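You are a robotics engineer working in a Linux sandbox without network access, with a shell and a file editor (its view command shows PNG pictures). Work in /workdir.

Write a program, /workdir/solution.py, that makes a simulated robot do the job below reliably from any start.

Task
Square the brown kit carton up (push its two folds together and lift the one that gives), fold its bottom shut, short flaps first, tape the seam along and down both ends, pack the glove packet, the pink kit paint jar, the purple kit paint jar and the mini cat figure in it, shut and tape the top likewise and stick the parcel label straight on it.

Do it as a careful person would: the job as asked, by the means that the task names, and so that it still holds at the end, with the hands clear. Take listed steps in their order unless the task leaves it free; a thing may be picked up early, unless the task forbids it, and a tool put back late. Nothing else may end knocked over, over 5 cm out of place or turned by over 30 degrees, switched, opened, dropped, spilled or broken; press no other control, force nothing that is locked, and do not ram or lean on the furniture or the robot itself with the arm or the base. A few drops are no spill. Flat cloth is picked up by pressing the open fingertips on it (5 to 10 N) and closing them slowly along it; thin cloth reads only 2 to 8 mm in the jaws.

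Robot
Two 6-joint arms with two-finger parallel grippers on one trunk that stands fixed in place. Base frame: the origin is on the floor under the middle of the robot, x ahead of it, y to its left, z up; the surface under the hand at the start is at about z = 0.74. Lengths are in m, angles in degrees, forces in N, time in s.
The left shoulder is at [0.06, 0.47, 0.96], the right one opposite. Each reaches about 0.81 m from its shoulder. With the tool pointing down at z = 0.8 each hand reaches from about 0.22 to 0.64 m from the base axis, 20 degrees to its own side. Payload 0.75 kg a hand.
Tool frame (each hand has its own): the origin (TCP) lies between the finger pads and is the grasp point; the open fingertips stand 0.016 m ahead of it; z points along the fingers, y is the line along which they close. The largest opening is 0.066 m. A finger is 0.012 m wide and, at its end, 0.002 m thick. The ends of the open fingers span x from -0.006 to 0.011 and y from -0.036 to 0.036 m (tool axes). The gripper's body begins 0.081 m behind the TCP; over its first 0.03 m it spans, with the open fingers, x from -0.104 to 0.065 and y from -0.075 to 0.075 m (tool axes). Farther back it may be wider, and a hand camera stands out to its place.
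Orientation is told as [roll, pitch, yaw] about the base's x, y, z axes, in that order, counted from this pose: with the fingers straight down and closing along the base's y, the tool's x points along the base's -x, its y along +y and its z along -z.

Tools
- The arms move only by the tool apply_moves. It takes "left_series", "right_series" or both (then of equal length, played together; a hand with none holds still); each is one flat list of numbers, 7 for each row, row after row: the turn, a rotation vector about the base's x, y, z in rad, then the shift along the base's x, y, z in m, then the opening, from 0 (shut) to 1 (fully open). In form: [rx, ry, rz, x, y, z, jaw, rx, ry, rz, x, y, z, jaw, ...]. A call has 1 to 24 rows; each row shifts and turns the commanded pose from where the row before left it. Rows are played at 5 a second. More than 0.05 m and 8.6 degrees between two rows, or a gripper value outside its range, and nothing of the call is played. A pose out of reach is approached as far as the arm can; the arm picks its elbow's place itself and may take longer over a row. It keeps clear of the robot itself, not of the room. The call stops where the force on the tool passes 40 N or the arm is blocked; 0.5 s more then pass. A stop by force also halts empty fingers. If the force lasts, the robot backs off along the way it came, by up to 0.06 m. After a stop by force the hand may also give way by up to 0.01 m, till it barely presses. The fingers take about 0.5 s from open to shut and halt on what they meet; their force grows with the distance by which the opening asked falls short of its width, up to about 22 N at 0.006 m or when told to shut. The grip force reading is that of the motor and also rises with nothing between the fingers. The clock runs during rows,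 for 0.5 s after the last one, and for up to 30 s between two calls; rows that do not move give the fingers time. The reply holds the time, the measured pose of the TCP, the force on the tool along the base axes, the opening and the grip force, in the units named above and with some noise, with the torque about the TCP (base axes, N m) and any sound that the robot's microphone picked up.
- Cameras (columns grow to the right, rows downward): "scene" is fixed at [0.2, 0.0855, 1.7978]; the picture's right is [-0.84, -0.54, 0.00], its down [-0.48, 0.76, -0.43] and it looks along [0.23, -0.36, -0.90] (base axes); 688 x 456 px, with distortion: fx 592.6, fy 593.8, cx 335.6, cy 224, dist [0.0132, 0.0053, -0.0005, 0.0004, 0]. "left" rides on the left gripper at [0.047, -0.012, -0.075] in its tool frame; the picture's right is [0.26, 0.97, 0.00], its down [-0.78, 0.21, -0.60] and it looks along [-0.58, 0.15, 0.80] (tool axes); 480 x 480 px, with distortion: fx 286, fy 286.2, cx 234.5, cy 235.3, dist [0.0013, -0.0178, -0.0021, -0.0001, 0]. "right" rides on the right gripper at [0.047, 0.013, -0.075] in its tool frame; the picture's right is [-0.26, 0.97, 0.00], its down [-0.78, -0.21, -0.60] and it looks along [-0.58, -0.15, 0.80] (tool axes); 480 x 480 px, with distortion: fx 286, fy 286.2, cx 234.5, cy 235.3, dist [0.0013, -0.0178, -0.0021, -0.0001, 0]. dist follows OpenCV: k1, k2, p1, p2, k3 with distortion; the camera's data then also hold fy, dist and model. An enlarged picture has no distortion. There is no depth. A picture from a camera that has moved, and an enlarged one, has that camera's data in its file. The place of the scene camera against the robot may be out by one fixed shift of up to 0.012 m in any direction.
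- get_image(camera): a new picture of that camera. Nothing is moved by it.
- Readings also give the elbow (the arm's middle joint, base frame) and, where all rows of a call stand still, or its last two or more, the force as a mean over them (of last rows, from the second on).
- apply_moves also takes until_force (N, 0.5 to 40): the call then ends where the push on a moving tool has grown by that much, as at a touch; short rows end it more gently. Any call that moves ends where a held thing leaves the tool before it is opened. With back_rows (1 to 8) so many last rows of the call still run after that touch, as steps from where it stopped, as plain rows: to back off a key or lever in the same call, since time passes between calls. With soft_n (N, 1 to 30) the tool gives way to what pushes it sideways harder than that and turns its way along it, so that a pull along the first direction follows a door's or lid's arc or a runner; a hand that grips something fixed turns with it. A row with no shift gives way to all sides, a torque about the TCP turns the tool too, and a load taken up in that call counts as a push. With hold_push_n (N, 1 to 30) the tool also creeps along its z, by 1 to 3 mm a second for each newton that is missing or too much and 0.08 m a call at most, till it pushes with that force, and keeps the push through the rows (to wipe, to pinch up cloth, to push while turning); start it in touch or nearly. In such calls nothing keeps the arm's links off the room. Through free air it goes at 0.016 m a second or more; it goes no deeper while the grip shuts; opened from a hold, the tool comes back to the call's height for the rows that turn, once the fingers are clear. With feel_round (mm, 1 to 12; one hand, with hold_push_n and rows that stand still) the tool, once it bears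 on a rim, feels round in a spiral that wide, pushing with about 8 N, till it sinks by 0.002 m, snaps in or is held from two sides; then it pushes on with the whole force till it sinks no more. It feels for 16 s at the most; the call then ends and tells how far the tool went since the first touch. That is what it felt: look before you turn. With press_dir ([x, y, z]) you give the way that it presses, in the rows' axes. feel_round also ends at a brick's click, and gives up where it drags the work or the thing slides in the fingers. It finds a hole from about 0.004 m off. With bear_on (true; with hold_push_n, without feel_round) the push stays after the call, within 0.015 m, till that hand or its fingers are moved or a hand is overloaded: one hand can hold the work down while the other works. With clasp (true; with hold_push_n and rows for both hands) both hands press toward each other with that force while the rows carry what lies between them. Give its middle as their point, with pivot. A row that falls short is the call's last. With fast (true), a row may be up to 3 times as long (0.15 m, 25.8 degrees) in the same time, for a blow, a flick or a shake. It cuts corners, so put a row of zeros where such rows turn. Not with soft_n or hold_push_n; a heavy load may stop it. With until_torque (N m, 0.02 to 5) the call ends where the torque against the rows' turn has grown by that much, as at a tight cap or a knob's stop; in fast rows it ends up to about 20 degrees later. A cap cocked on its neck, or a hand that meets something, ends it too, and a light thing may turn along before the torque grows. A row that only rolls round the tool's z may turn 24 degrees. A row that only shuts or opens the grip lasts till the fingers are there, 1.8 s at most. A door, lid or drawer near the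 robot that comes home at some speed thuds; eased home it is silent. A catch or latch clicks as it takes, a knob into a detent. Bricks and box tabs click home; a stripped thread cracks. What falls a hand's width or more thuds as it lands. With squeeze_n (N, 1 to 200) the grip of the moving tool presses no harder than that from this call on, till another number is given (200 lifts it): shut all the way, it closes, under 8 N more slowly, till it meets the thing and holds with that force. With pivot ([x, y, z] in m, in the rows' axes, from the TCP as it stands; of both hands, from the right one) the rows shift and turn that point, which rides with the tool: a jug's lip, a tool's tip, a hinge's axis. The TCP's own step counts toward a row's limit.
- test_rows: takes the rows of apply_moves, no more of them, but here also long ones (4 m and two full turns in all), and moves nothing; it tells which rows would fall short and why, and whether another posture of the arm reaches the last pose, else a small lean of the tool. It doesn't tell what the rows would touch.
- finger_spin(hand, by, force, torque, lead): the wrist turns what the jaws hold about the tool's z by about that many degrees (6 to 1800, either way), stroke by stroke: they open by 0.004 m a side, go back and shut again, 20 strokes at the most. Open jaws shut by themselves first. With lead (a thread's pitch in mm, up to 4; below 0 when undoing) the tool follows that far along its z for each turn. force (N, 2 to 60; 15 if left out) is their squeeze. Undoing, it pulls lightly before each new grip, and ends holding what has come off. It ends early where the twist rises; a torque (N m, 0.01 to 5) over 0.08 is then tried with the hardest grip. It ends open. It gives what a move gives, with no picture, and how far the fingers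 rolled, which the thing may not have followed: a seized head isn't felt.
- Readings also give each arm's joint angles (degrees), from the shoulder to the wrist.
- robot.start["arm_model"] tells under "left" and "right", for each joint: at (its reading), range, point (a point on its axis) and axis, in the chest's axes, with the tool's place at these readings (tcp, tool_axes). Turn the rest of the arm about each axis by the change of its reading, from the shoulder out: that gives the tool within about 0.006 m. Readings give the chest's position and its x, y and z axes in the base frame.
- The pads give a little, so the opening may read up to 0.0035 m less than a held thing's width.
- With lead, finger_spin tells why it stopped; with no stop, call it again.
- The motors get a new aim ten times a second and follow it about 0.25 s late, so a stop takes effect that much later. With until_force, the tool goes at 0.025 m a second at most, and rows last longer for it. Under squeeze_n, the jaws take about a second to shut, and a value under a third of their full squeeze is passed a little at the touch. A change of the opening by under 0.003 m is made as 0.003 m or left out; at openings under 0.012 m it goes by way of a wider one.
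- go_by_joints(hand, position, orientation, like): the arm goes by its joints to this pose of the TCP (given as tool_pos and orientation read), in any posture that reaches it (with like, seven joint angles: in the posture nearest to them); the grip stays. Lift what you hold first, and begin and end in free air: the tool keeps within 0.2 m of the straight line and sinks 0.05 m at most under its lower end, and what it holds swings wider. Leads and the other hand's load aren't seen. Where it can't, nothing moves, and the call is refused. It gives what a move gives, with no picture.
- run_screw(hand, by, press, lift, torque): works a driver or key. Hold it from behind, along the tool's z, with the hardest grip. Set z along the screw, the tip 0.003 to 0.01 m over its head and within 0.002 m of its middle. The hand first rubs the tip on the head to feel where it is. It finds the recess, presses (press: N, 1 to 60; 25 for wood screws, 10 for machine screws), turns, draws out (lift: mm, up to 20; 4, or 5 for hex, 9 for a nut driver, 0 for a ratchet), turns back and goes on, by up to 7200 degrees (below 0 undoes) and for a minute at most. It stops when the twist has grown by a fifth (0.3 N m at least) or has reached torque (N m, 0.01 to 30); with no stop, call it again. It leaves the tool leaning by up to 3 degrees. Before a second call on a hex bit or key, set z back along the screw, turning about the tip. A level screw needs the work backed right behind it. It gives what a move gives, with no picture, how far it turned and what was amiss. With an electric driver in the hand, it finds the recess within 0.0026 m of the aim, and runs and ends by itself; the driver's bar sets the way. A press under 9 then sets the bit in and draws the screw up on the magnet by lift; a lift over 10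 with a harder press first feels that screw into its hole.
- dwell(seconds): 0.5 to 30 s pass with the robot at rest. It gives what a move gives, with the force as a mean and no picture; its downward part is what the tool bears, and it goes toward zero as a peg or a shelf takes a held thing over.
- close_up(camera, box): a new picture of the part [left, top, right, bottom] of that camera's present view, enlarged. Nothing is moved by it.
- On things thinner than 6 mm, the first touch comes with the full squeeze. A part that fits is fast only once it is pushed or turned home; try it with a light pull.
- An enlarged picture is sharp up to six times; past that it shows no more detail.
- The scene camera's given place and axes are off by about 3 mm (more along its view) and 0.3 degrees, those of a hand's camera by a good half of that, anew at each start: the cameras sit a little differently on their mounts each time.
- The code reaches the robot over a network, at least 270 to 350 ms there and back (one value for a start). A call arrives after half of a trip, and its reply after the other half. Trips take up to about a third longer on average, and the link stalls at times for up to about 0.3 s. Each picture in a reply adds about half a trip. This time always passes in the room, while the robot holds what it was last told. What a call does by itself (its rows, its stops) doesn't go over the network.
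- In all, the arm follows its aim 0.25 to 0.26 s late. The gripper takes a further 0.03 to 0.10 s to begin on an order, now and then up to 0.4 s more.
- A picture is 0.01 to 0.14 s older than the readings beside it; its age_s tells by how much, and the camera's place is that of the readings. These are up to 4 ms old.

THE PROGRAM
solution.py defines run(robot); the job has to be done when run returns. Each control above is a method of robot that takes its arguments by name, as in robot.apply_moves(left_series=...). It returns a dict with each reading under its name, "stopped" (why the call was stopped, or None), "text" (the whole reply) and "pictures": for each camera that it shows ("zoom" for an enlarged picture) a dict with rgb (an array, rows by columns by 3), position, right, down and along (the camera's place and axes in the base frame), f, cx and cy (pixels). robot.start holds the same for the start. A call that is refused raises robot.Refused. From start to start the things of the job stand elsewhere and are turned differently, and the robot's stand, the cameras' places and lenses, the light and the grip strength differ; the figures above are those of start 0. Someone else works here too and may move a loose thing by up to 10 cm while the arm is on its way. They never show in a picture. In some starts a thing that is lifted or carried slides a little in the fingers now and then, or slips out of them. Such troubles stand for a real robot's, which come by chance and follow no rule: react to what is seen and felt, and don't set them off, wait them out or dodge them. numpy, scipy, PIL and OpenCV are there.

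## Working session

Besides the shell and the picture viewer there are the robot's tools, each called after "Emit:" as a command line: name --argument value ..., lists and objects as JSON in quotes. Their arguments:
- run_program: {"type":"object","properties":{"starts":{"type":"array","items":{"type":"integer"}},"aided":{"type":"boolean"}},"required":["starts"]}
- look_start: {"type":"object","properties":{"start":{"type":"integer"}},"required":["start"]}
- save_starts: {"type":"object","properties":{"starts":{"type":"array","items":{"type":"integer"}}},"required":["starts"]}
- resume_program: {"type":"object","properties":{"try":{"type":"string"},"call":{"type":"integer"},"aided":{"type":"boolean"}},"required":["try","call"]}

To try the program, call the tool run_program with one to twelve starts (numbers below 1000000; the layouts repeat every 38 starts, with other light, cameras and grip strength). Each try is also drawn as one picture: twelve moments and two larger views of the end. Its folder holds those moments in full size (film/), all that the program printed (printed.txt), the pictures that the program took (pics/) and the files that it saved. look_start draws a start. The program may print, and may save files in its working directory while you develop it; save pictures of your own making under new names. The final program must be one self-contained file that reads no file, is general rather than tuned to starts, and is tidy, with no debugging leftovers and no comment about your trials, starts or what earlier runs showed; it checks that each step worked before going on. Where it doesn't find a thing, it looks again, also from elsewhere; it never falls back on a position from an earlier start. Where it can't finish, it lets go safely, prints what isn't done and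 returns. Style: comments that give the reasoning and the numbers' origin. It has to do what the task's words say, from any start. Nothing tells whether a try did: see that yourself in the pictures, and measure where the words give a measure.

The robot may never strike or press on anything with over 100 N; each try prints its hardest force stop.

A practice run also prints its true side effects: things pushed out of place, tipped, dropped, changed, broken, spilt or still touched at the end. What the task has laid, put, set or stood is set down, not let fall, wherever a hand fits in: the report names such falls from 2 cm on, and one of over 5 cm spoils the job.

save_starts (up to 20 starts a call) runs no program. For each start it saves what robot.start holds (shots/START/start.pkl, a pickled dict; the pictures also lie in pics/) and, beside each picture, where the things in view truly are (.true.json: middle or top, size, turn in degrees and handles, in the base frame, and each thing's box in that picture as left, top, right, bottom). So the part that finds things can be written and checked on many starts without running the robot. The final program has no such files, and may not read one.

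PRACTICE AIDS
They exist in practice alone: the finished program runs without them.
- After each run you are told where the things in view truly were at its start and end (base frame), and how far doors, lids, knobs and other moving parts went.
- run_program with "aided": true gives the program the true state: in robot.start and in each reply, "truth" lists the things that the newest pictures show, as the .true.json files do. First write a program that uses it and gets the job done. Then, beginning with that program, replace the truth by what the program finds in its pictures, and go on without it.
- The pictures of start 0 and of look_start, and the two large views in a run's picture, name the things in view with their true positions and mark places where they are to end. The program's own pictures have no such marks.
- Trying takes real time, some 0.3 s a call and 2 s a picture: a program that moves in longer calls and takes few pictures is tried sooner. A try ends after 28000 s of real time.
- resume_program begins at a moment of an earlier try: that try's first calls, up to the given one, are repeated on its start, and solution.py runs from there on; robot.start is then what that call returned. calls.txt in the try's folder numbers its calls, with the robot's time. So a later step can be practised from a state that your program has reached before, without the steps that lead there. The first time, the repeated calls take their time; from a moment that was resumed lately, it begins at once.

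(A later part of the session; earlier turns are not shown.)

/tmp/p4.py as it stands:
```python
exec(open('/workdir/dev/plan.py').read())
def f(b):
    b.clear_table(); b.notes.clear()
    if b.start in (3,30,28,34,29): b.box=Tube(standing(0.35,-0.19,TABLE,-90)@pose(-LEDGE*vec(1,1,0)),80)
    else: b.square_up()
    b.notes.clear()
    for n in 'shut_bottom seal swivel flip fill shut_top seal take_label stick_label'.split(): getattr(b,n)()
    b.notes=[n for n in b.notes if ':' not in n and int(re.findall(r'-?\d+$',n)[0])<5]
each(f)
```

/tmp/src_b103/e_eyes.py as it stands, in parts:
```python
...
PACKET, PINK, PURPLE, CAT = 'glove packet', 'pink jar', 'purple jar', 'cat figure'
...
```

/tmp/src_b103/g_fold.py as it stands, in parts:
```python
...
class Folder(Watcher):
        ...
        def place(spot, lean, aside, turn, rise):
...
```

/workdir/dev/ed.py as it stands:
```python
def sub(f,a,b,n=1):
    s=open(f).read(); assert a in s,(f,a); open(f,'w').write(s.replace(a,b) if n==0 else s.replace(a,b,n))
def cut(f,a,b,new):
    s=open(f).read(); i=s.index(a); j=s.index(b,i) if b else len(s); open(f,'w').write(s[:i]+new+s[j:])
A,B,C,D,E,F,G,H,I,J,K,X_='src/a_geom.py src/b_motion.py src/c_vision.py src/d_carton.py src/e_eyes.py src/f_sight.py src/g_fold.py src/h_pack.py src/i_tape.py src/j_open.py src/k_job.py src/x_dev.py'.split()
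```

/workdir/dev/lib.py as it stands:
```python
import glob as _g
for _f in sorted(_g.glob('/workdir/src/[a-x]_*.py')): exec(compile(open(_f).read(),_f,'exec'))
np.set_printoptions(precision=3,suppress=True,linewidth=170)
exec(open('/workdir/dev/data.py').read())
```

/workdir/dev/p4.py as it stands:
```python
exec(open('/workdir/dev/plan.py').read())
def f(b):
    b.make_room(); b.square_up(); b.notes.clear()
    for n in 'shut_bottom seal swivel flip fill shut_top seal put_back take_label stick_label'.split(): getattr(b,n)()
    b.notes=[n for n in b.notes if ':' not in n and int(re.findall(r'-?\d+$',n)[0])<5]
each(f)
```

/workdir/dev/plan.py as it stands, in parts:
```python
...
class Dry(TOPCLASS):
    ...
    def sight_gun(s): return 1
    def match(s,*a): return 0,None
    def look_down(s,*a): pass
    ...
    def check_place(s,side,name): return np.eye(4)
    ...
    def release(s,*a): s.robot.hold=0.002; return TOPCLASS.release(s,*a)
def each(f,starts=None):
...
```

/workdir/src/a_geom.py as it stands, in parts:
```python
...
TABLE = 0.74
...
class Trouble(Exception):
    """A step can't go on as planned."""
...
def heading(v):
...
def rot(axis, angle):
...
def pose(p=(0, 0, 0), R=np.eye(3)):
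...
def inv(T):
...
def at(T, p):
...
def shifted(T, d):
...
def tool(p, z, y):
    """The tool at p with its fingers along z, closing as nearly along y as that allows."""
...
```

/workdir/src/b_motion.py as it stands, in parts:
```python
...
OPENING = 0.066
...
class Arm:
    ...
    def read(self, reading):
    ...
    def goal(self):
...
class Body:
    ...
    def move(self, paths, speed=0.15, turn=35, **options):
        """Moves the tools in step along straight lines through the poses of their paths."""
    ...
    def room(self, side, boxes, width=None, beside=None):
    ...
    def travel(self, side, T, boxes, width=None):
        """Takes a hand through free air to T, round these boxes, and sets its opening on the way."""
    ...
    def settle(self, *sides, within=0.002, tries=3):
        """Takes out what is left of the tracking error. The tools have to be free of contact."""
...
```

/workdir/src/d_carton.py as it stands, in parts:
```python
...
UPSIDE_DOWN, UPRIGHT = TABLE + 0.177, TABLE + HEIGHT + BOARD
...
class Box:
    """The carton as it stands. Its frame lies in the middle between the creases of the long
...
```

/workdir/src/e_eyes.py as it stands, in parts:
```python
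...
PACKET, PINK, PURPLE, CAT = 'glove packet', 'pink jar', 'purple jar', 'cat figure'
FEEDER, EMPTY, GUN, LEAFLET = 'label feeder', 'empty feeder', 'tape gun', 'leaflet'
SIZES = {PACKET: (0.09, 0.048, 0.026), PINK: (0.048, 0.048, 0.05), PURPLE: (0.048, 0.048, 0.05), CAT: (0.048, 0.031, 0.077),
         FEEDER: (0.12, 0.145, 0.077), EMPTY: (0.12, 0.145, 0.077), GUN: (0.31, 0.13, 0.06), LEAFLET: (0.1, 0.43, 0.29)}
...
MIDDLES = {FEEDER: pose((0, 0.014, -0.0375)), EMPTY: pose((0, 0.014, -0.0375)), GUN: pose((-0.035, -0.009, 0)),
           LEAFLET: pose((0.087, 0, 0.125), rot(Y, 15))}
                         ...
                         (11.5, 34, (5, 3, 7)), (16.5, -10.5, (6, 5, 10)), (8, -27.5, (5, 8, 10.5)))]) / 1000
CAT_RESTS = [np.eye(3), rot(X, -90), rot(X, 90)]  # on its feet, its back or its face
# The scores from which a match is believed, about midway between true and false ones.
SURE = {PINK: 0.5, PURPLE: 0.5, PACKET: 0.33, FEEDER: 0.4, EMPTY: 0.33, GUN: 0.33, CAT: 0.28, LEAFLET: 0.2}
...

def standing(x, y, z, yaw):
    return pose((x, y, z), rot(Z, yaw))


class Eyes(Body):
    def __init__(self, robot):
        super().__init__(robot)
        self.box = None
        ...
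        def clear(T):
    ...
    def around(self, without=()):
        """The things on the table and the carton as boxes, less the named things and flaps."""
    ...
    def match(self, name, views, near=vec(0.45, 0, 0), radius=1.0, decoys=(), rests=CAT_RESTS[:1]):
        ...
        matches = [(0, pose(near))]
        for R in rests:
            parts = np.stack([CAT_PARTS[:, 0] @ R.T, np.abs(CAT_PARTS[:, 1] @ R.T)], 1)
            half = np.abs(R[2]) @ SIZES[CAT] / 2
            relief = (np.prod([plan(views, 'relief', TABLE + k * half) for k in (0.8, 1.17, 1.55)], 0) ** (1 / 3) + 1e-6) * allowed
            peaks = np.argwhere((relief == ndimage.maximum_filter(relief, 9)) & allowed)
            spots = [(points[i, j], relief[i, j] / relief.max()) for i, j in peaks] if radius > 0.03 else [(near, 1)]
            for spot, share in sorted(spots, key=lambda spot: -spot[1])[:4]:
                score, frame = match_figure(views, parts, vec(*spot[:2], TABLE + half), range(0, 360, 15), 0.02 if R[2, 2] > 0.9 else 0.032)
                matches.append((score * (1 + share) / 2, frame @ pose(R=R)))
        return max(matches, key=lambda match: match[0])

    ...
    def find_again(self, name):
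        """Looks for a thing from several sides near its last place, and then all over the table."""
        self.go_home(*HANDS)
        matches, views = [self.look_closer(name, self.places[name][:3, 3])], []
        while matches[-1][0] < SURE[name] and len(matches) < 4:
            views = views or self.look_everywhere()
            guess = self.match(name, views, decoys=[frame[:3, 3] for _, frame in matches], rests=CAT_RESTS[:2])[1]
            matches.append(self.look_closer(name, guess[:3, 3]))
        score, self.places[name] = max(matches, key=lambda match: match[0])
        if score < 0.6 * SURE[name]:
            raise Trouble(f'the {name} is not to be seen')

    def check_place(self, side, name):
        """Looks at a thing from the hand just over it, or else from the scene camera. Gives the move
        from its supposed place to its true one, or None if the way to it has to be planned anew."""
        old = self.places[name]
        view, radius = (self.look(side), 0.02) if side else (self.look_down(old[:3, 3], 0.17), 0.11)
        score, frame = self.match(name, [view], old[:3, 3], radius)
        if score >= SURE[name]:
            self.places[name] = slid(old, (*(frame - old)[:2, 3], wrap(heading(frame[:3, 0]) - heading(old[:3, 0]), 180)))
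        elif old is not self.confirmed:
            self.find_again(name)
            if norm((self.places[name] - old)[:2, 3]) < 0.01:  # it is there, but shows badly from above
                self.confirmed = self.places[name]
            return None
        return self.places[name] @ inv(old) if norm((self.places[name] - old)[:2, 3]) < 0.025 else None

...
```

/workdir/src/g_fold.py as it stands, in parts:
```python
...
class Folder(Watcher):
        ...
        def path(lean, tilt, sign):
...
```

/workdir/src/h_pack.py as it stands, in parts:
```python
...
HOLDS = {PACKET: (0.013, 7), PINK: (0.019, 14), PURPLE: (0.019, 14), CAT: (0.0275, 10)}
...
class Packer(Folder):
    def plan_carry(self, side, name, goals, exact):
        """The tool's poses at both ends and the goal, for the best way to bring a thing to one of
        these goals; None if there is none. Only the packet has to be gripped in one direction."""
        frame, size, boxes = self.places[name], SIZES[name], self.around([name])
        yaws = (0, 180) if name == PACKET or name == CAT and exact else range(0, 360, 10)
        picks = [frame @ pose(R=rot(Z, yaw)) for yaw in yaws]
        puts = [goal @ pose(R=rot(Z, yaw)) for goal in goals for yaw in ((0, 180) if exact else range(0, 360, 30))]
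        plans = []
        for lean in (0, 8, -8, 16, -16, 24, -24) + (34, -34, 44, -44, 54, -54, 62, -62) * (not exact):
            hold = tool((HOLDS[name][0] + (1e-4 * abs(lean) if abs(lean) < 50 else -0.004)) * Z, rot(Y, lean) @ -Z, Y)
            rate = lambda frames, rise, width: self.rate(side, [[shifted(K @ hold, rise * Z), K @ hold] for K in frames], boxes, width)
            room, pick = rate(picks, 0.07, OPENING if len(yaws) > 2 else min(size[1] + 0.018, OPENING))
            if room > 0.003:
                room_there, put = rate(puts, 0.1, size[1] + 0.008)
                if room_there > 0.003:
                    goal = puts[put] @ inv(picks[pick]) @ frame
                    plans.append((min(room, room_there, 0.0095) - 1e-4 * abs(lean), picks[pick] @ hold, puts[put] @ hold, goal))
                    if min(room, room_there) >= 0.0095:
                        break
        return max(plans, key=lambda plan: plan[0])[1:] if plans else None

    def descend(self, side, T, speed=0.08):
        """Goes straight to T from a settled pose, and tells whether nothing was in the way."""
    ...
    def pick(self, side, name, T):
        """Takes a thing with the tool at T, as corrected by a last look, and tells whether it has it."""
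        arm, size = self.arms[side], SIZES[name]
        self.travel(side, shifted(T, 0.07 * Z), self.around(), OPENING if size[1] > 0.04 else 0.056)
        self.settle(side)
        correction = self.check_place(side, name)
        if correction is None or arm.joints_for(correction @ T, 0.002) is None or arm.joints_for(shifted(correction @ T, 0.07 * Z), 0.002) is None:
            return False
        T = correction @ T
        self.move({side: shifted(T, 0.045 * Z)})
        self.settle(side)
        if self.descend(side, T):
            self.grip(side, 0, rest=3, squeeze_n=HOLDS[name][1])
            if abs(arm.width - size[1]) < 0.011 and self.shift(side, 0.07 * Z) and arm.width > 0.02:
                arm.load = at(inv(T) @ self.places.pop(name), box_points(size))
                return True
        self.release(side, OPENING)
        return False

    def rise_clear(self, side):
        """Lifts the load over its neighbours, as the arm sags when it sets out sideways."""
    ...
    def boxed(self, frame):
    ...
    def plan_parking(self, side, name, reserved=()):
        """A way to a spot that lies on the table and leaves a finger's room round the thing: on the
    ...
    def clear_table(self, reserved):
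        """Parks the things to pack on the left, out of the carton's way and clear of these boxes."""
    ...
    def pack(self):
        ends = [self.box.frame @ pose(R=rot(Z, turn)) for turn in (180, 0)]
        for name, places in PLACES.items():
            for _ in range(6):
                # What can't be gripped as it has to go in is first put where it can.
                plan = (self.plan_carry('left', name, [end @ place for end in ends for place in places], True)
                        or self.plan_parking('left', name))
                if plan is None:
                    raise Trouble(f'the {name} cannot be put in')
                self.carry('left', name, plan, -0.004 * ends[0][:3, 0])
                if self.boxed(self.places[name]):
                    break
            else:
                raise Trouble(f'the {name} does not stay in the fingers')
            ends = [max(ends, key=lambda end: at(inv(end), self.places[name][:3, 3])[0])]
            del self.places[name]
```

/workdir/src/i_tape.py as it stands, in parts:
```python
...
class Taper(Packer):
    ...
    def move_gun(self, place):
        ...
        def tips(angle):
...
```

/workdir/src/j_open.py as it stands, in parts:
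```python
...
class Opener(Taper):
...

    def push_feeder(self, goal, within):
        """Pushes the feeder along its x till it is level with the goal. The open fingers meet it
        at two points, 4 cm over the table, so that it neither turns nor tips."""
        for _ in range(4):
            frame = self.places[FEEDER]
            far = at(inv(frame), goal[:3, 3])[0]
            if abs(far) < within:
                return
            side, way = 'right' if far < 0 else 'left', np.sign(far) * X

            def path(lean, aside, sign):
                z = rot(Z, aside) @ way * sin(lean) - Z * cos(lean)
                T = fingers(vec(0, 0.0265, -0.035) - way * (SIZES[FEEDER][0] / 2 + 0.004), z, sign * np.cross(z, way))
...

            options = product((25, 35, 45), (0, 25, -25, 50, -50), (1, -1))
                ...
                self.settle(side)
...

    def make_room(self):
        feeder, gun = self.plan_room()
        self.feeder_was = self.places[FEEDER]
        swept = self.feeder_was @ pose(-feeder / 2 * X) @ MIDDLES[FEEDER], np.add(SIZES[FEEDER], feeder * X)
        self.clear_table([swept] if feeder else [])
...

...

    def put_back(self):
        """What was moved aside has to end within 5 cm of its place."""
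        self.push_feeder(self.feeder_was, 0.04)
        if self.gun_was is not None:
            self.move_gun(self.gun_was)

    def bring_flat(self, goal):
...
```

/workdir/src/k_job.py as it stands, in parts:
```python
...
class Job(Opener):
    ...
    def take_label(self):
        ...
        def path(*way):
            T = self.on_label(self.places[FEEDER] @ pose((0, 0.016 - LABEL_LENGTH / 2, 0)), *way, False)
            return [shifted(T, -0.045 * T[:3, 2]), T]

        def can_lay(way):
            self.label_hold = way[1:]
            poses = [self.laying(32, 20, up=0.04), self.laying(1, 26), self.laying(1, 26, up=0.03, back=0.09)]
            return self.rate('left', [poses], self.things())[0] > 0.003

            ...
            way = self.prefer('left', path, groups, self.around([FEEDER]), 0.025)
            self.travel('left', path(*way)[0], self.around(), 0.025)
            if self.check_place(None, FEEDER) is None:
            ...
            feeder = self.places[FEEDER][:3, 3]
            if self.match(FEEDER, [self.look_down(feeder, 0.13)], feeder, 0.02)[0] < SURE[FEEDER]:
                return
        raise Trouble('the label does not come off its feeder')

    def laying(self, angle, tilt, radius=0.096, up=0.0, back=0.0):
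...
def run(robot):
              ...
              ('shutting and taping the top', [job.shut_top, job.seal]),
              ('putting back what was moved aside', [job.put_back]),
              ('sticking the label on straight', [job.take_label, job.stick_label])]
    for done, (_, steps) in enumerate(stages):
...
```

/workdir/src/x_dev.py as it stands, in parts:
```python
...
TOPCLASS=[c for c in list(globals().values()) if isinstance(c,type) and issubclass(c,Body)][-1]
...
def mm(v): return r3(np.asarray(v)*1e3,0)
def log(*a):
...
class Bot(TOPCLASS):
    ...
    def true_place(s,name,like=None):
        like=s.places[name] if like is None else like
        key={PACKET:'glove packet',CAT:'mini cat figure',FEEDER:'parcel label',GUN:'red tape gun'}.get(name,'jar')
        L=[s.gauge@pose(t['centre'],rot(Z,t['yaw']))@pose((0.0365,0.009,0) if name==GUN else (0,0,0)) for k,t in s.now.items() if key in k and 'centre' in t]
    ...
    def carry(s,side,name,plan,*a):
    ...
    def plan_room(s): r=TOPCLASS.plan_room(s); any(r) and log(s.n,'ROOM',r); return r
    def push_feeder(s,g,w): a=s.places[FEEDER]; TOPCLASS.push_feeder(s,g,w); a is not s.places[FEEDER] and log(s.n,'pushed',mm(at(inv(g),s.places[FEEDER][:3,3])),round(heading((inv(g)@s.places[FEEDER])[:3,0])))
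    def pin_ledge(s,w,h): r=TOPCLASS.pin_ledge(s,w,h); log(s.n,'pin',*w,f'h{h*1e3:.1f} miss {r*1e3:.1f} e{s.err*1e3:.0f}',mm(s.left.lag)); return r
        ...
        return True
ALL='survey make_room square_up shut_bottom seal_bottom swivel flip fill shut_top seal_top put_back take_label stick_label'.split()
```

```bash
cd /workdir; cat > /tmp/e.py <<'E'
exec(open('dev/ed.py').read())
sub(E,"CAT_RESTS = [np.eye(3), rot(X, -90), rot(X, 90)]  # on its feet, its back or its face","CAT_RESTS = [np.eye(3), rot(X, -90)]  # on its feet or on its back; on its face it looks much the same")
sub(E,"rests=CAT_RESTS[:2])[1]","rests=CAT_RESTS)[1]")
sub(E,"0.02 if R[2, 2] > 0.9 else 0.032)","0.032 if toppled(R) else 0.02)")
sub(E,"""def standing(x, y, z, yaw):
    return pose((x, y, z), rot(Z, yaw))
""","""def standing(x, y, z, yaw):
    return pose((x, y, z), rot(Z, yaw))


def toppled(frame):
    return bool(frame[2, 2] < 0.5)
""")
sub(E,"score, frame = self.match(name, [view], old[:3, 3], radius)","score, frame = self.match(name, [view], old[:3, 3], radius, rests=[CAT_RESTS[toppled(old)]])")
cut(H,"        frame, size, boxes = self.places[name]","            rate = lambda","""        frame, size, boxes = self.places[name], SIZES[name], self.around([name])
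        yaws = (0, 180) if name == PACKET or name == CAT and exact else range(0, 360, 10)
        leans = (0, 8, -8, 16, -16, 24, -24) + (34, -34, 44, -44, 54, -54, 62, -62) * (not exact)
        if toppled(frame):  # the hand takes it aslant and leans the other way to stand it up
            yaws, leans = (90, 270), (45, -45, 35, -35, 55, -55, 65, -65) * (not exact)
        picks = [frame @ pose(R=rot(Z, yaw)) for yaw in yaws]
        puts = [goal @ pose(R=rot(Z, yaw)) for goal in goals for yaw in ((0, 180) if exact else range(0, 360, 30))]
        plans = []
        for lean in leans:
            way, height = rot(Y, lean) @ -Z, HOLDS[name][0]
            spot = (height - 0.01) * Z - 0.009 * way if toppled(frame) else (height + (1e-4 * abs(lean) if abs(lean) < 50 else -0.004)) * Z
            hold = tool(spot, way, Y)
""")
sub(H,"""        self.release(side, OPENING)
        return False
""","""        self.release(side, OPENING)
        self.confirmed = None
        return False
""")
cut(H,"            for _ in range(6):\n                # What can't","            ends = [max(ends","""            for _ in range(7):
                # What can't be gripped as it has to go in is first put where it can. What has
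                # slipped into the carton is taken up again, as it may lie in the flaps' way.
                plan = (self.plan_carry('left', name, [end @ place for end in ends for place in places], True)
                        or self.plan_parking('left', name))
                if plan is None or self.carry('left', name, plan, -0.004 * ends[0][:3, 0]) and self.boxed(self.places[name]):
                    break
            if not self.boxed(self.places[name]):
                raise Trouble(f'the {name} cannot be put in')
""")
# feeder
cut(J,"    def push_feeder","            side, way =","""    def push_feeder(self, goal, within):
        \"\"\"Pushes the feeder along its x till it is level with the goal. The open fingers meet it
        at two points, 4 cm over the table, so that it neither turns nor tips.\"\"\"
        name = FEEDER if FEEDER in self.places else EMPTY
        for _ in range(4):
            frame = self.places[name]
            far = at(inv(frame), goal[:3, 3])[0]
            if abs(far) < within:
                return
""")
s=open(J).read(); i=s.index("            def path(lean, aside, sign):\n                z = rot(Z, aside) @ way"); j=s.index("    def make_room")
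open(J,'w').write(s[:i]+s[i:j].replace('FEEDER','name')+s[j:])
cut(J,"        self.feeder_was = self.places[FEEDER]\n","        if gun:","""        start = self.places[FEEDER]
        swept = start @ pose(-feeder / 2 * X) @ MIDDLES[FEEDER], np.add(SIZES[FEEDER], feeder * X)
        self.clear_table([swept] if feeder else [])
        if feeder:
            self.feeder_was = start
            self.push_feeder(start @ pose(-feeder * X), 0.01)
""")
cut(J,"    def put_back","        if self.gun_was is not None:\n            self.move_gun(self.gun_was)","""    def put_back(self):
        \"\"\"What was moved aside has to end within 5 cm of its place. The feeder stops a little
        short, which leaves the carton room.\"\"\"
        if self.feeder_was is not None:
            self.push_feeder(self.feeder_was @ pose(-0.012 * X), 0.028)
""")
sub(K,"""            return [shifted(T, -0.045 * T[:3, 2]), T]
""","""            peeled = shifted(T, 0.06 * (Z - self.places[FEEDER][:3, 1]))
            return [shifted(peeled, 0.08 * Z), peeled, shifted(T, -0.045 * T[:3, 2]), T]
""")
cut(K,"            self.travel('left', path(*way)[0], self.around(), 0.025)","            self.label_hold = way[1:]\n            self.travel","""            self.travel('left', path(*way)[2], self.around(), 0.025)
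            if self.check_place(None, FEEDER) is None:
                continue
            lifted, peeled, before, grip = path(*way)
            self.move({'left': before})
            self.settle('left')
            self.descend('left', grip, 0.04)
            self.grip('left', 0, rest=3, squeeze_n=200)
            self.move({'left': peeled}, speed=0.04)
            self.move({'left': lifted})
""")
sub(K,"""< SURE[FEEDER]:
                return
""","""< SURE[FEEDER]:
                self.places[EMPTY] = self.places.pop(FEEDER)
                return
""")
sub(K,"""              ('putting back what was moved aside', [job.put_back]),
              ('sticking the label on straight', [job.take_label, job.stick_label])]""","""              ('sticking the label on straight', [job.take_label, job.stick_label]),
              ('putting back what was moved aside', [job.put_back])]""")
sub(X_,"seal_top put_back take_label stick_label'","seal_top take_label stick_label put_back'")
sub('dev/p4.py',"seal put_back take_label stick_label","seal take_label stick_label put_back")
sub(X_,"""    def push_feeder(s,g,w): a=s.places[FEEDER]; TOPCLASS.push_feeder(s,g,w); a is not s.places[FEEDER] and log(s.n,'pushed',mm(at(inv(g),s.places[FEEDER][:3,3])),round(heading((inv(g)@s.places[FEEDER])[:3,0])))""",
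"""    def push_feeder(s,g,w): n=FEEDER if FEEDER in s.places else EMPTY; a=s.places[n]; TOPCLASS.push_feeder(s,g,w); a is not s.places[n] and log(s.n,'pushed',mm(at(inv(g),s.places[n][:3,3])),round(heading((inv(g)@s.places[n])[:3,0])))""")
sub(X_,"FEEDER:'parcel label',","FEEDER:'parcel label',EMPTY:'none',")
sub('dev/plan.py',"def match(s,*a):","def match(s,*a,**k):")
E
python3 /tmp/e.py; cat src/g_fold.py; OMP_NUM_THREADS=1 python3 dev/p4.py 3 30 23 25 17 36
```

```text
# ---------------------------------------------------------------- folding
# A crease springs back by up to 58 degrees. A short flap therefore stays shut only if it has
# been pressed far into the carton; the long ones can't be, and are held until they are taped.

LONG = {'left': 'left', 'right': 'right'}  # which hand takes which flap
SHORT = {'left': 'near', 'right': 'far'}
PINCH = 0.044  # how far from its crease a flap is held
# Spots on the top at which the carton is slid: in the corners, where two walls bear, or near the
# edges of long flaps that stand half open.
CORNER_SPOTS, EDGE_SPOTS = ([vec(sx * x, sy * y, BOARD) for sx in (1, -1) for sy in (1, -1)] for x, y in ((0.095, 0.06), (0.097, 0.03)))
LEFT_REACH = 0.61  # from the left shoulder, with the fingertip pointing down


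class Folder(Watcher):
    def insist(self, step, done, fault, tries=3, **swings):
        """Does a step until the carton is seen to be as wanted. If the step breaks off, the hands
        let go, and it begins anew from what is then seen."""
        for _ in range(tries):
            if done():
                return
            try:
                step()
            except Trouble as trouble:
                self.report(f'Trying again, as {trouble}.')
                self.withdraw()
            self.find_box(**swings)
        if not done():
            raise Trouble(fault)

    def report(self, text):
        print(text)

    def withdraw(self):
        """Frees the empty hands from the carton, and puts the gun back."""
        for side, arm in self.arms.items():
            if not len(arm.load) and norm(arm.goal - self.homes[side]) > 0.001:
                self.let_go(side)

    def pinch(self, side, name, later=(), leans=(0, 12, -12, 24, -24, 34, -34, 44, -44), beside=None):
        """Takes a flap from above, in a way that allows the carton these later poses."""
        hinge = self.box.hinge(name, self.box.flaps[name])

        def path(lean, tilt, sign):
            T = hinge @ pose((0, BOARD / 2, PINCH), rot(X, -tilt)) @ fingers(0 * X, tan(lean) * X - Z, sign * Y)
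            return [shifted(T, 0.05 * hinge[:3, 2]), T] + [K @ inv(self.box.frame) @ T for K in self.way_through(later)]

        # The carton moves with the hand, so only the first two poses have to keep clear of it.
        reached = lambda way: self.rate(side, [path(*way)], self.things(), beside=[self.homes[OTHER[side]]])[0] > 0.004
        groups = [filter(reached, product(leans, [tilt], (1, -1))) for tilt in (0, 12)]
        way = self.prefer(side, lambda *way: path(*way)[:2], groups, self.around([name]), 0.04, beside)
        above, T = path(*way)[:2]
        self.travel(side, above, self.around(), 0.04)
        self.settle(side)
        self.move({side: T}, speed=0.08)
        self.grip(side, 0, rest=2, squeeze_n=200)
        self.box.frame = shifted(self.box.frame, -PINCH * sin(way[1]) * hinge[:3, 1] * (1, 1, 0))  # tilted pads tilt the flap
        self.check_pinch(side)

    def check_pinch(self, side):
        if not 0.0015 < self.arms[side].width < 0.007:
            raise Trouble(f'the {side} hand does not hold the flap')

    def let_go(self, *sides):
        """Opens the fingers and takes them off the flap between them, along its plane."""
        self.play({}, jaws=dict.fromkeys(sides, 0.04), rest=1)
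        goals = {side: self.arms[side].goal for side in sides}
        self.move({side: shifted(T, 0.06 * unit(Z - T[2, 1] * T[:3, 1] - T[:3, 2])) for side, T in goals.items()}, speed=0.1)

    def way_through(self, stations):
        return [between(A, B, k / 3) for A, B in zip([self.box.frame, *stations], stations) for k in range(1, 4)]

    def drag(self, sides, stations):
        """Slides the carton through these poses by the flaps that are pinched."""
        frames = self.way_through(stations)
        holds = {side: inv(self.box.frame) @ self.arms[side].goal for side in sides}
        self.move({side: [K @ hold for K in frames] for side, hold in holds.items()}, speed=0.07, turn=25)
        self.box.frame = frames[-1]
        for side in sides:
            self.check_pinch(side)

    def slide(self, spots, goal, rise=0.0):
        """Slides the carton to the goal under fingertips that press on these spots of its top, which
        may stand higher by rise. Only their ends grip well, so they lean by 18 degrees at the most.
        A hand that works alone is open, as the carton would swivel under a single point."""
        frames, width = [between(self.box.frame, goal, k / 6) for k in range(7)], OPENING * (len(spots) == 1)
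        middle, rise, paths = at(frames[3], np.mean(list(spots.values()), 0)), rise + 0.03, {}
        for side, spot in spots.items():
            tips = np.array([at(K, spot) for K in frames])
            outward = unit((tips[3] - SHOULDER[side]) * (1, 1, 0))
            path = lambda lean, turn, rise=0: [fingers(tip + rise * Z, outward * sin(lean) - Z * cos(lean), rot(Z, turn) @ outward) for tip in tips]
            # The hand is widest toward its -x, which is kept away from the other hand.
            ways = [way for way in product((0, 10, 18), range(0, 360, 30)) for T in path(*way)[:1]
                    if T[:3, 0] @ (middle - tips[3]) > -1e-6 and abs(T[2, 1]) * width < 1e-6]
            beside = [shifted(T, rise * Z) for T in paths['left'][2:5]] if paths else [self.homes[OTHER[side]]]
            paths[side] = path(*self.best(side, lambda *way: path(*way, rise)[::3], ways, self.things(), width, beside))
        for side, path in paths.items():
            self.travel(side, shifted(path[0], rise * Z), self.around(), width)
        self.settle(*spots)
        self.move({side: shifted(path[0], 0.006 * Z) for side, path in paths.items()}, speed=0.08)
        self.lower(spots, 4.5, 0.03)
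        paths = {side: [shifted(T, Z * (self.arms[side].goal - path[0])[2, 3]) for T in path[1:]] for side, path in paths.items()}
        self.move(paths, speed=0.05, turn=20)
        # The arms trail their aim, and the pads give by 3 mm.
        beyond = {side: 0.003 * unit((path[-1] - path[-2])[:3, 3] + 1e-9) - self.arms[side].lag * vec(1, 1, 0) for side, path in paths.items()}
        self.move({side: shifted(path[-1], beyond[side]) for side, path in paths.items()}, speed=0.05)
        self.move({side: shifted(path[-1], (0.015 + rise) * Z) for side, path in paths.items()}, speed=0.08)
        self.box.frame = goal

    def slide_box(self, goal):
        """Slides the standing carton to the goal, but turns it only as far as the left hand can follow."""
        start, turn = self.box.frame, np.degrees(norm(turn_between(self.box.frame, goal)))
        spots, rise = (CORNER_SPOTS, 0) if min(self.box.flaps[name] for name in LONG) > 75 else (EDGE_SPOTS, 0.04)

        def leg(spot, share):
            end = pose(goal[:3, 3], between(start, goal, share)[:3, :3])
            reach = max(norm((at(between(start, end, k / 3), spot) - SHOULDER['left'])[:2]) for k in range(4))
            return share * turn - 5000 * max(reach - LEFT_REACH, 0) - 10 * reach, spot, end

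        shares = np.linspace(0, min(100 / (turn + 1e-9), 1), 21)
        _, spot, end = max((leg(spot, share) for spot in spots for share in shares), key=lambda leg: leg[0])
        self.slide({'left': spot, 'right': spot * (-1, -1, 1)}, end, rise)

    def off_place(self, goal):
        """How far the carton's corners are from where they should be."""
        corners = CORNERS * (LENGTH, WIDTH, 0)
        return np.linalg.norm(at(self.box.frame, corners) - at(goal, corners), axis=1).max()

    def place_box(self, *stations, within=0.025):
        """With an upright short flap in either hand the carton follows exactly, also when it is
        full. Once they are folded, one hand takes it by a long flap, and after that it is slid."""
        def step():
            if max(self.box.flaps[name] for name in LONG) > 30:
                return self.slide_box(stations[-1])
            hands = SHORT if max(self.box.flaps[name] for name in SHORT.values()) < 30 else {'right': 'right'}
            if 'left' not in hands and self.box.flaps['right'] < -30:  # the right hand can't get outside that
                hands = {'left': 'left'}
            way = stations if self.off_place(stations[-1]) > 0.08 else stations[-1:]
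            for side, name in hands.items():
                self.pinch(side, name, way)
            self.drag(hands, way)
            self.let_go(*hands)

        self.insist(step, lambda: self.off_place(stations[-1]) < within, 'the carton cannot be brought to its place', 7)

    def plan_stroke(self, side, name, angles, radius, leans, along=0 * X, inside=False, leeway=0.0, beside=None, upright=False):
        """The poses in which shut fingers turn a flap through these angles, after one that is clear of it.

        A fingertip doesn't slide on the board, so it follows the arc of one point of the flap.
        leans gives how far the finger leans outward at the first and at the last angle."""
        axes, out = self.box.frame[:3, :3], SIDES[name][0]

        def poses(more, aside, turn, over, some=angles[::3] + angles[-1:]):
            path = []
            for angle in some:
                share = np.clip((angle - angles[0]) / (angles[-1] - angles[0]) * 1.4 - 0.4, 0, 1)
                lean = leans[0] + more + share * (leans[1] - leans[0] - more)
                # A flap that hangs outward meets the finger's flank, 25 degrees off its axis, with its
                # edge. That has to slide up the flank, or its friction lifts the carton.
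                flank = 0 if inside else max(25 - lean - angle, 0)
                edge = (FLAP - radius) * (1 - 0.25 * sin(flank))
                tip = self.box.on_flap(name, angle, FLAP - edge * cos(flank), np.cross(out, Z) @ along + leeway * np.tanh(over),
                                       -BOARD if inside else edge * sin(flank))
                down = Z + out * tan(lean) + np.cross(out, Z) * tan(aside)
                path.append(fingers(tip, -axes @ down, axes @ rot(Z, turn) @ X))
            offs = [(0, -0.02, 0.035), (0, -0.02, 0)] if inside else [(0, 0.03, 0)]
            return [shifted(path[0], self.box.hinge(name, max(angles[0], 0))[:3, :3] @ off) for off in offs] + path

        options = product((0, 10), (0, 8, -8) if upright else (0, 15, -15, 30, -30, 40, -40), range(0, 360, 45), [0])
        boxes = self.around(LONG if name in LONG else [name])
        return poses(*self.best(side, poses, options, boxes, 0, beside, (0, 0 if upright else 4, 10, 0.3)), angles)

    def bend(self, strokes, holder=None):
        for side, stroke in strokes.items():
            self.travel(side, stroke[0], self.around(), 0)
        self.settle(*strokes)
        paths = {side: stroke[1:] + stroke[-1:] for side, stroke in strokes.items()}
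        if not holder:
            self.trace(paths)
        elif not self.trace({**paths, holder: [self.arms[holder].tcp] * len(stroke)}, give_up=0.022):
            raise Trouble('the carton gives way instead of its flap')

    def unbend(self, strokes, flaps, seconds=8):
        """Holds the flaps till their creases have set, and lets them spring back against the fingers."""
        self.call('dwell', seconds=seconds)
        for side, name in flaps.items():
            _, out, up = at(inv(self.box.hinge(name, 0)) @ self.arms[side].tcp, (0.003, 0, 0.016))
            angle = wrap(heading([up, -out]) + np.degrees(BOARD / np.hypot(out, up)) - 30) + 30
            self.box.flaps[name] = np.sign(angle) * (abs(angle) - 17) / 1.445  # measured on these creases
        self.move({side: stroke[:-1][-5:][::-2] for side, stroke in strokes.items()}, speed=0.08)
        self.back_off(*strokes, by=0.02)

    def fold(self, side, name, *how, **more):
        strokes = {side: self.plan_stroke(side, name, *how, **more)}
        self.bend(strokes)
        self.unbend(strokes, {side: name})

    def fold_short(self, side, name, last, along=0 * X):
        # The finger leans outward to clear the upright flap's edge, and ends upright inside.
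        first = min(self.box.flaps[name] - 5, 60)
        angles = [angle for angle in (0, 15, 30, 42, 54, 64, 72, 80, 88, 100, 115, 130, 142, last) if angle > first - 8]
        self.fold(side, name, angles, 0.046, (15, -8), along, leeway=0.03 - 0.6 * norm(along))

    def fold_long(self):
        """The carton is too light to stay put. So the left hand holds its flap while the right one
        folds its own, and that fingertip, upright, then keeps the carton down for the left hand."""
        strokes = {}
        for side, radius, lean, along in (('left', 0.055, 32, 0.03), ('right', 0.052, 10, 0.003)):
            first = self.box.flaps[side] - 2
            angles = list(np.linspace(first, 90, max(int((90 - first) / 14), 2) + 2))
            strokes[side] = self.plan_stroke(side, side, angles, radius, (25 - min(first, 0) / 3, lean), along * X,
                                             beside=strokes.get('left', [self.homes['right']])[-3:], upright=side == 'right')
        holder = 'left' if max(self.box.flaps[name] for name in LONG) < 30 else None
        if holder:
            self.pinch('left', 'left', beside=strokes['right'])
        self.bend({'right': strokes['right']}, holder)
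        self.lower(['right'], 5, 0.012)
        self.box.flaps['right'] = 90
        if holder:
            self.let_go('left')
        self.bend({'left': strokes['left']})
        # The fingers go back no farther than the flaps follow, lest they hook the edges.
        for side, seconds in (('left', 8), ('right', 0.5)):
            self.unbend({side: strokes[side][-4:]}, {side: side}, seconds)

    def splay(self):
        """The hand is wider than the carton, so the long flaps have to hang outward. Both hands
        pull against each other."""
        strokes = {}
        for side in HANDS:
            strokes[side] = self.plan_stroke(side, side, [0, -20, -40, -60, -80, -98], 0.06, (15, 20), inside=True, beside=strokes.get('left'))
        self.bend(strokes)
        self.unbend(strokes, LONG)


3   [752 calls 3640 rows 33s]
30   [726 calls 3383 rows 33s]
23   [689 calls 3204 rows 19s]
25   [676 calls 3221 rows 17s]
17   [707 calls 3531 rows 23s]
36   [664 calls 3126 rows 17s]
```

```bash
cd /workdir; OMP_NUM_THREADS=1 timeout 570 python3 dev/p4.py $(seq 0 37) 2>&1 | sed 's/\[.*//' | tr '\n' ';'
```

```text
0   ;1 prefer.r15 plan_s.l16 plan_s.l5 prefer.l30 plan_s.r7 prefer.r30 plan_s.l16 plan_s.r25 prefer.l12 hold_s.l30 slide.l21 slide.r30 slide.l28 slide.r30 hold_s.l30 slide.l30 slide.r30 plan_s.l30 plan_s.r30 prefer.l30 prefer.r30 TROUBLE the left hand cannot reach ;2   ;3   ;4   ;5   ;6   ;7   ;8   ;9   ;10   ;11   ;12   ;13 prefer.r15 plan_s.l16 plan_s.l5 prefer.l30 plan_s.r7 prefer.r30 plan_s.l16 plan_s.r25 prefer.l12 hold_s.l30 slide.l21 slide.r30 slide.l28 slide.r30 hold_s.l30 slide.l30 slide.r30 plan_s.l30 plan_s.r30 prefer.l30 prefer.r30 TROUBLE the left hand cannot reach ;14   ;15   ;16   ;17   ;18   ;19   ;20 prefer.r15 plan_s.l16 plan_s.l5 prefer.l30 plan_s.r7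 prefer.r30 plan_s.l16 plan_s.r25 prefer.l12 TROUBLE the right hand cannot reach ;21   ;22   ;23   ;24   ;25   ;26   ;27   ;28   ;29 l:glo0 l:cat8 l:pin34 slide.r30 TROUBLE the left hand has no room in square_up>insist>insist>step>bring_flat>slide>best>best ;30   ;31   ;32   ;33   ;34   ;35   ;36   ;37   ;
```

```bash
cd /workdir; cat > dev/p9.py <<'E'
exec(open('/workdir/dev/plan.py').read())
def f(b):
    out=[]
    b.make_room(); b.box=Box(standing(0.325,-0.035,UPRIGHT,90)); b.box.flaps.update(left=-50,right=-50); b.notes.clear()
    for n in (PINK,PURPLE,PACKET): b.places.pop(n)
    for x,y in ((0.554,0.405),(0.45,0.3),(0.35,0.22),(0.5,0.2),(0.3,0.35)):
        r=''
        for yaw in range(0,360,30):
            b.places[CAT]=standing(x,y,TABLE+0.0155,yaw)@pose(R=CAT_RESTS[1])
            p=b.plan_parking('left',CAT); r+='-' if p is None else str(round(np.degrees(np.arccos(-p[1][2,2]))/10-0.5))
        out.append(r)
    return ' '.join(out)
each(f)
E
OMP_NUM_THREADS=1 python3 dev/p9.py 36 5; cat exp/f3.py; cat runs/116_start36/cks.txt; tail -12 runs/116_start36/log.txt
```

```text
36  44444446--65 444444446544 445466-64444 4464566---64 46--66444444 [24 calls 105 rows 12s]
5  44444446--65 444444446544 445466-64444 446456-----3 46--66444444 [38 calls 206 rows 13s]
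def run(robot):
    b=Bot(robot,STATES); b.steps(*ALL)
survey 35 71
make_room 84 175
square_up 151 300
shut_bottom 228 451
seal_bottom 473 877
swivel 487 904
flip 506 955
506 flip [389,-117] h171.9 sk-2.6 n-0 f1 l-0 r0
526 fill [384,-120] h171.0 sk-2.6 n-0 f1 l-59 r-60
543 place_box [334,-34] h90.7 sk-2.6 n-0 f1 l-59 r-60
610 !!  row 9 (left ): the held thing left the tool fill>pack>carry>travel
690 AGAIN cat figure [542, 410, 778] [-13, 5, 14]
690 carry left cat  False [333, -30, 781] lean 8
705 carry left cat  False [333, -30, 781] lean 8
718 carry left cat  False [333, -30, 781] lean 8
727 carry left cat  False [333, -30, 781] lean 8
738 carry left cat  False [333, -30, 781] lean 8
755 carry left cat  False [333, -30, 781] lean 8
TROUBLE fill Trouble('the cat figure does not stay in the fingers') fill>pack>pack 
```

```bash
cd /workdir; OMP_NUM_THREADS=1 timeout 570 python3 dev/p4.py 1 13 20 29 2>&1 | sed 's/.*TROUBLE/TROUBLE/'
```

```text
TROUBLE the left hand cannot reach [0.35 0.08 0.96] in fill>place_box>insist>insist>step>let_go>move [382 calls 2003 rows 9s]
TROUBLE the left hand cannot reach [0.35 0.08 0.96] in fill>place_box>insist>insist>step>let_go>move [378 calls 1812 rows 8s]
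TROUBLE the right hand cannot reach [ 0.43 -0.52  0.76] in seal>tape_end>insist>insist>step>take_gun>take_gun>descend>move [190 calls 795 rows 9s]
TROUBLE the left hand has no room in square_up>insist>insist>step>bring_flat>slide>best>best [48 calls 290 rows 11s]
```

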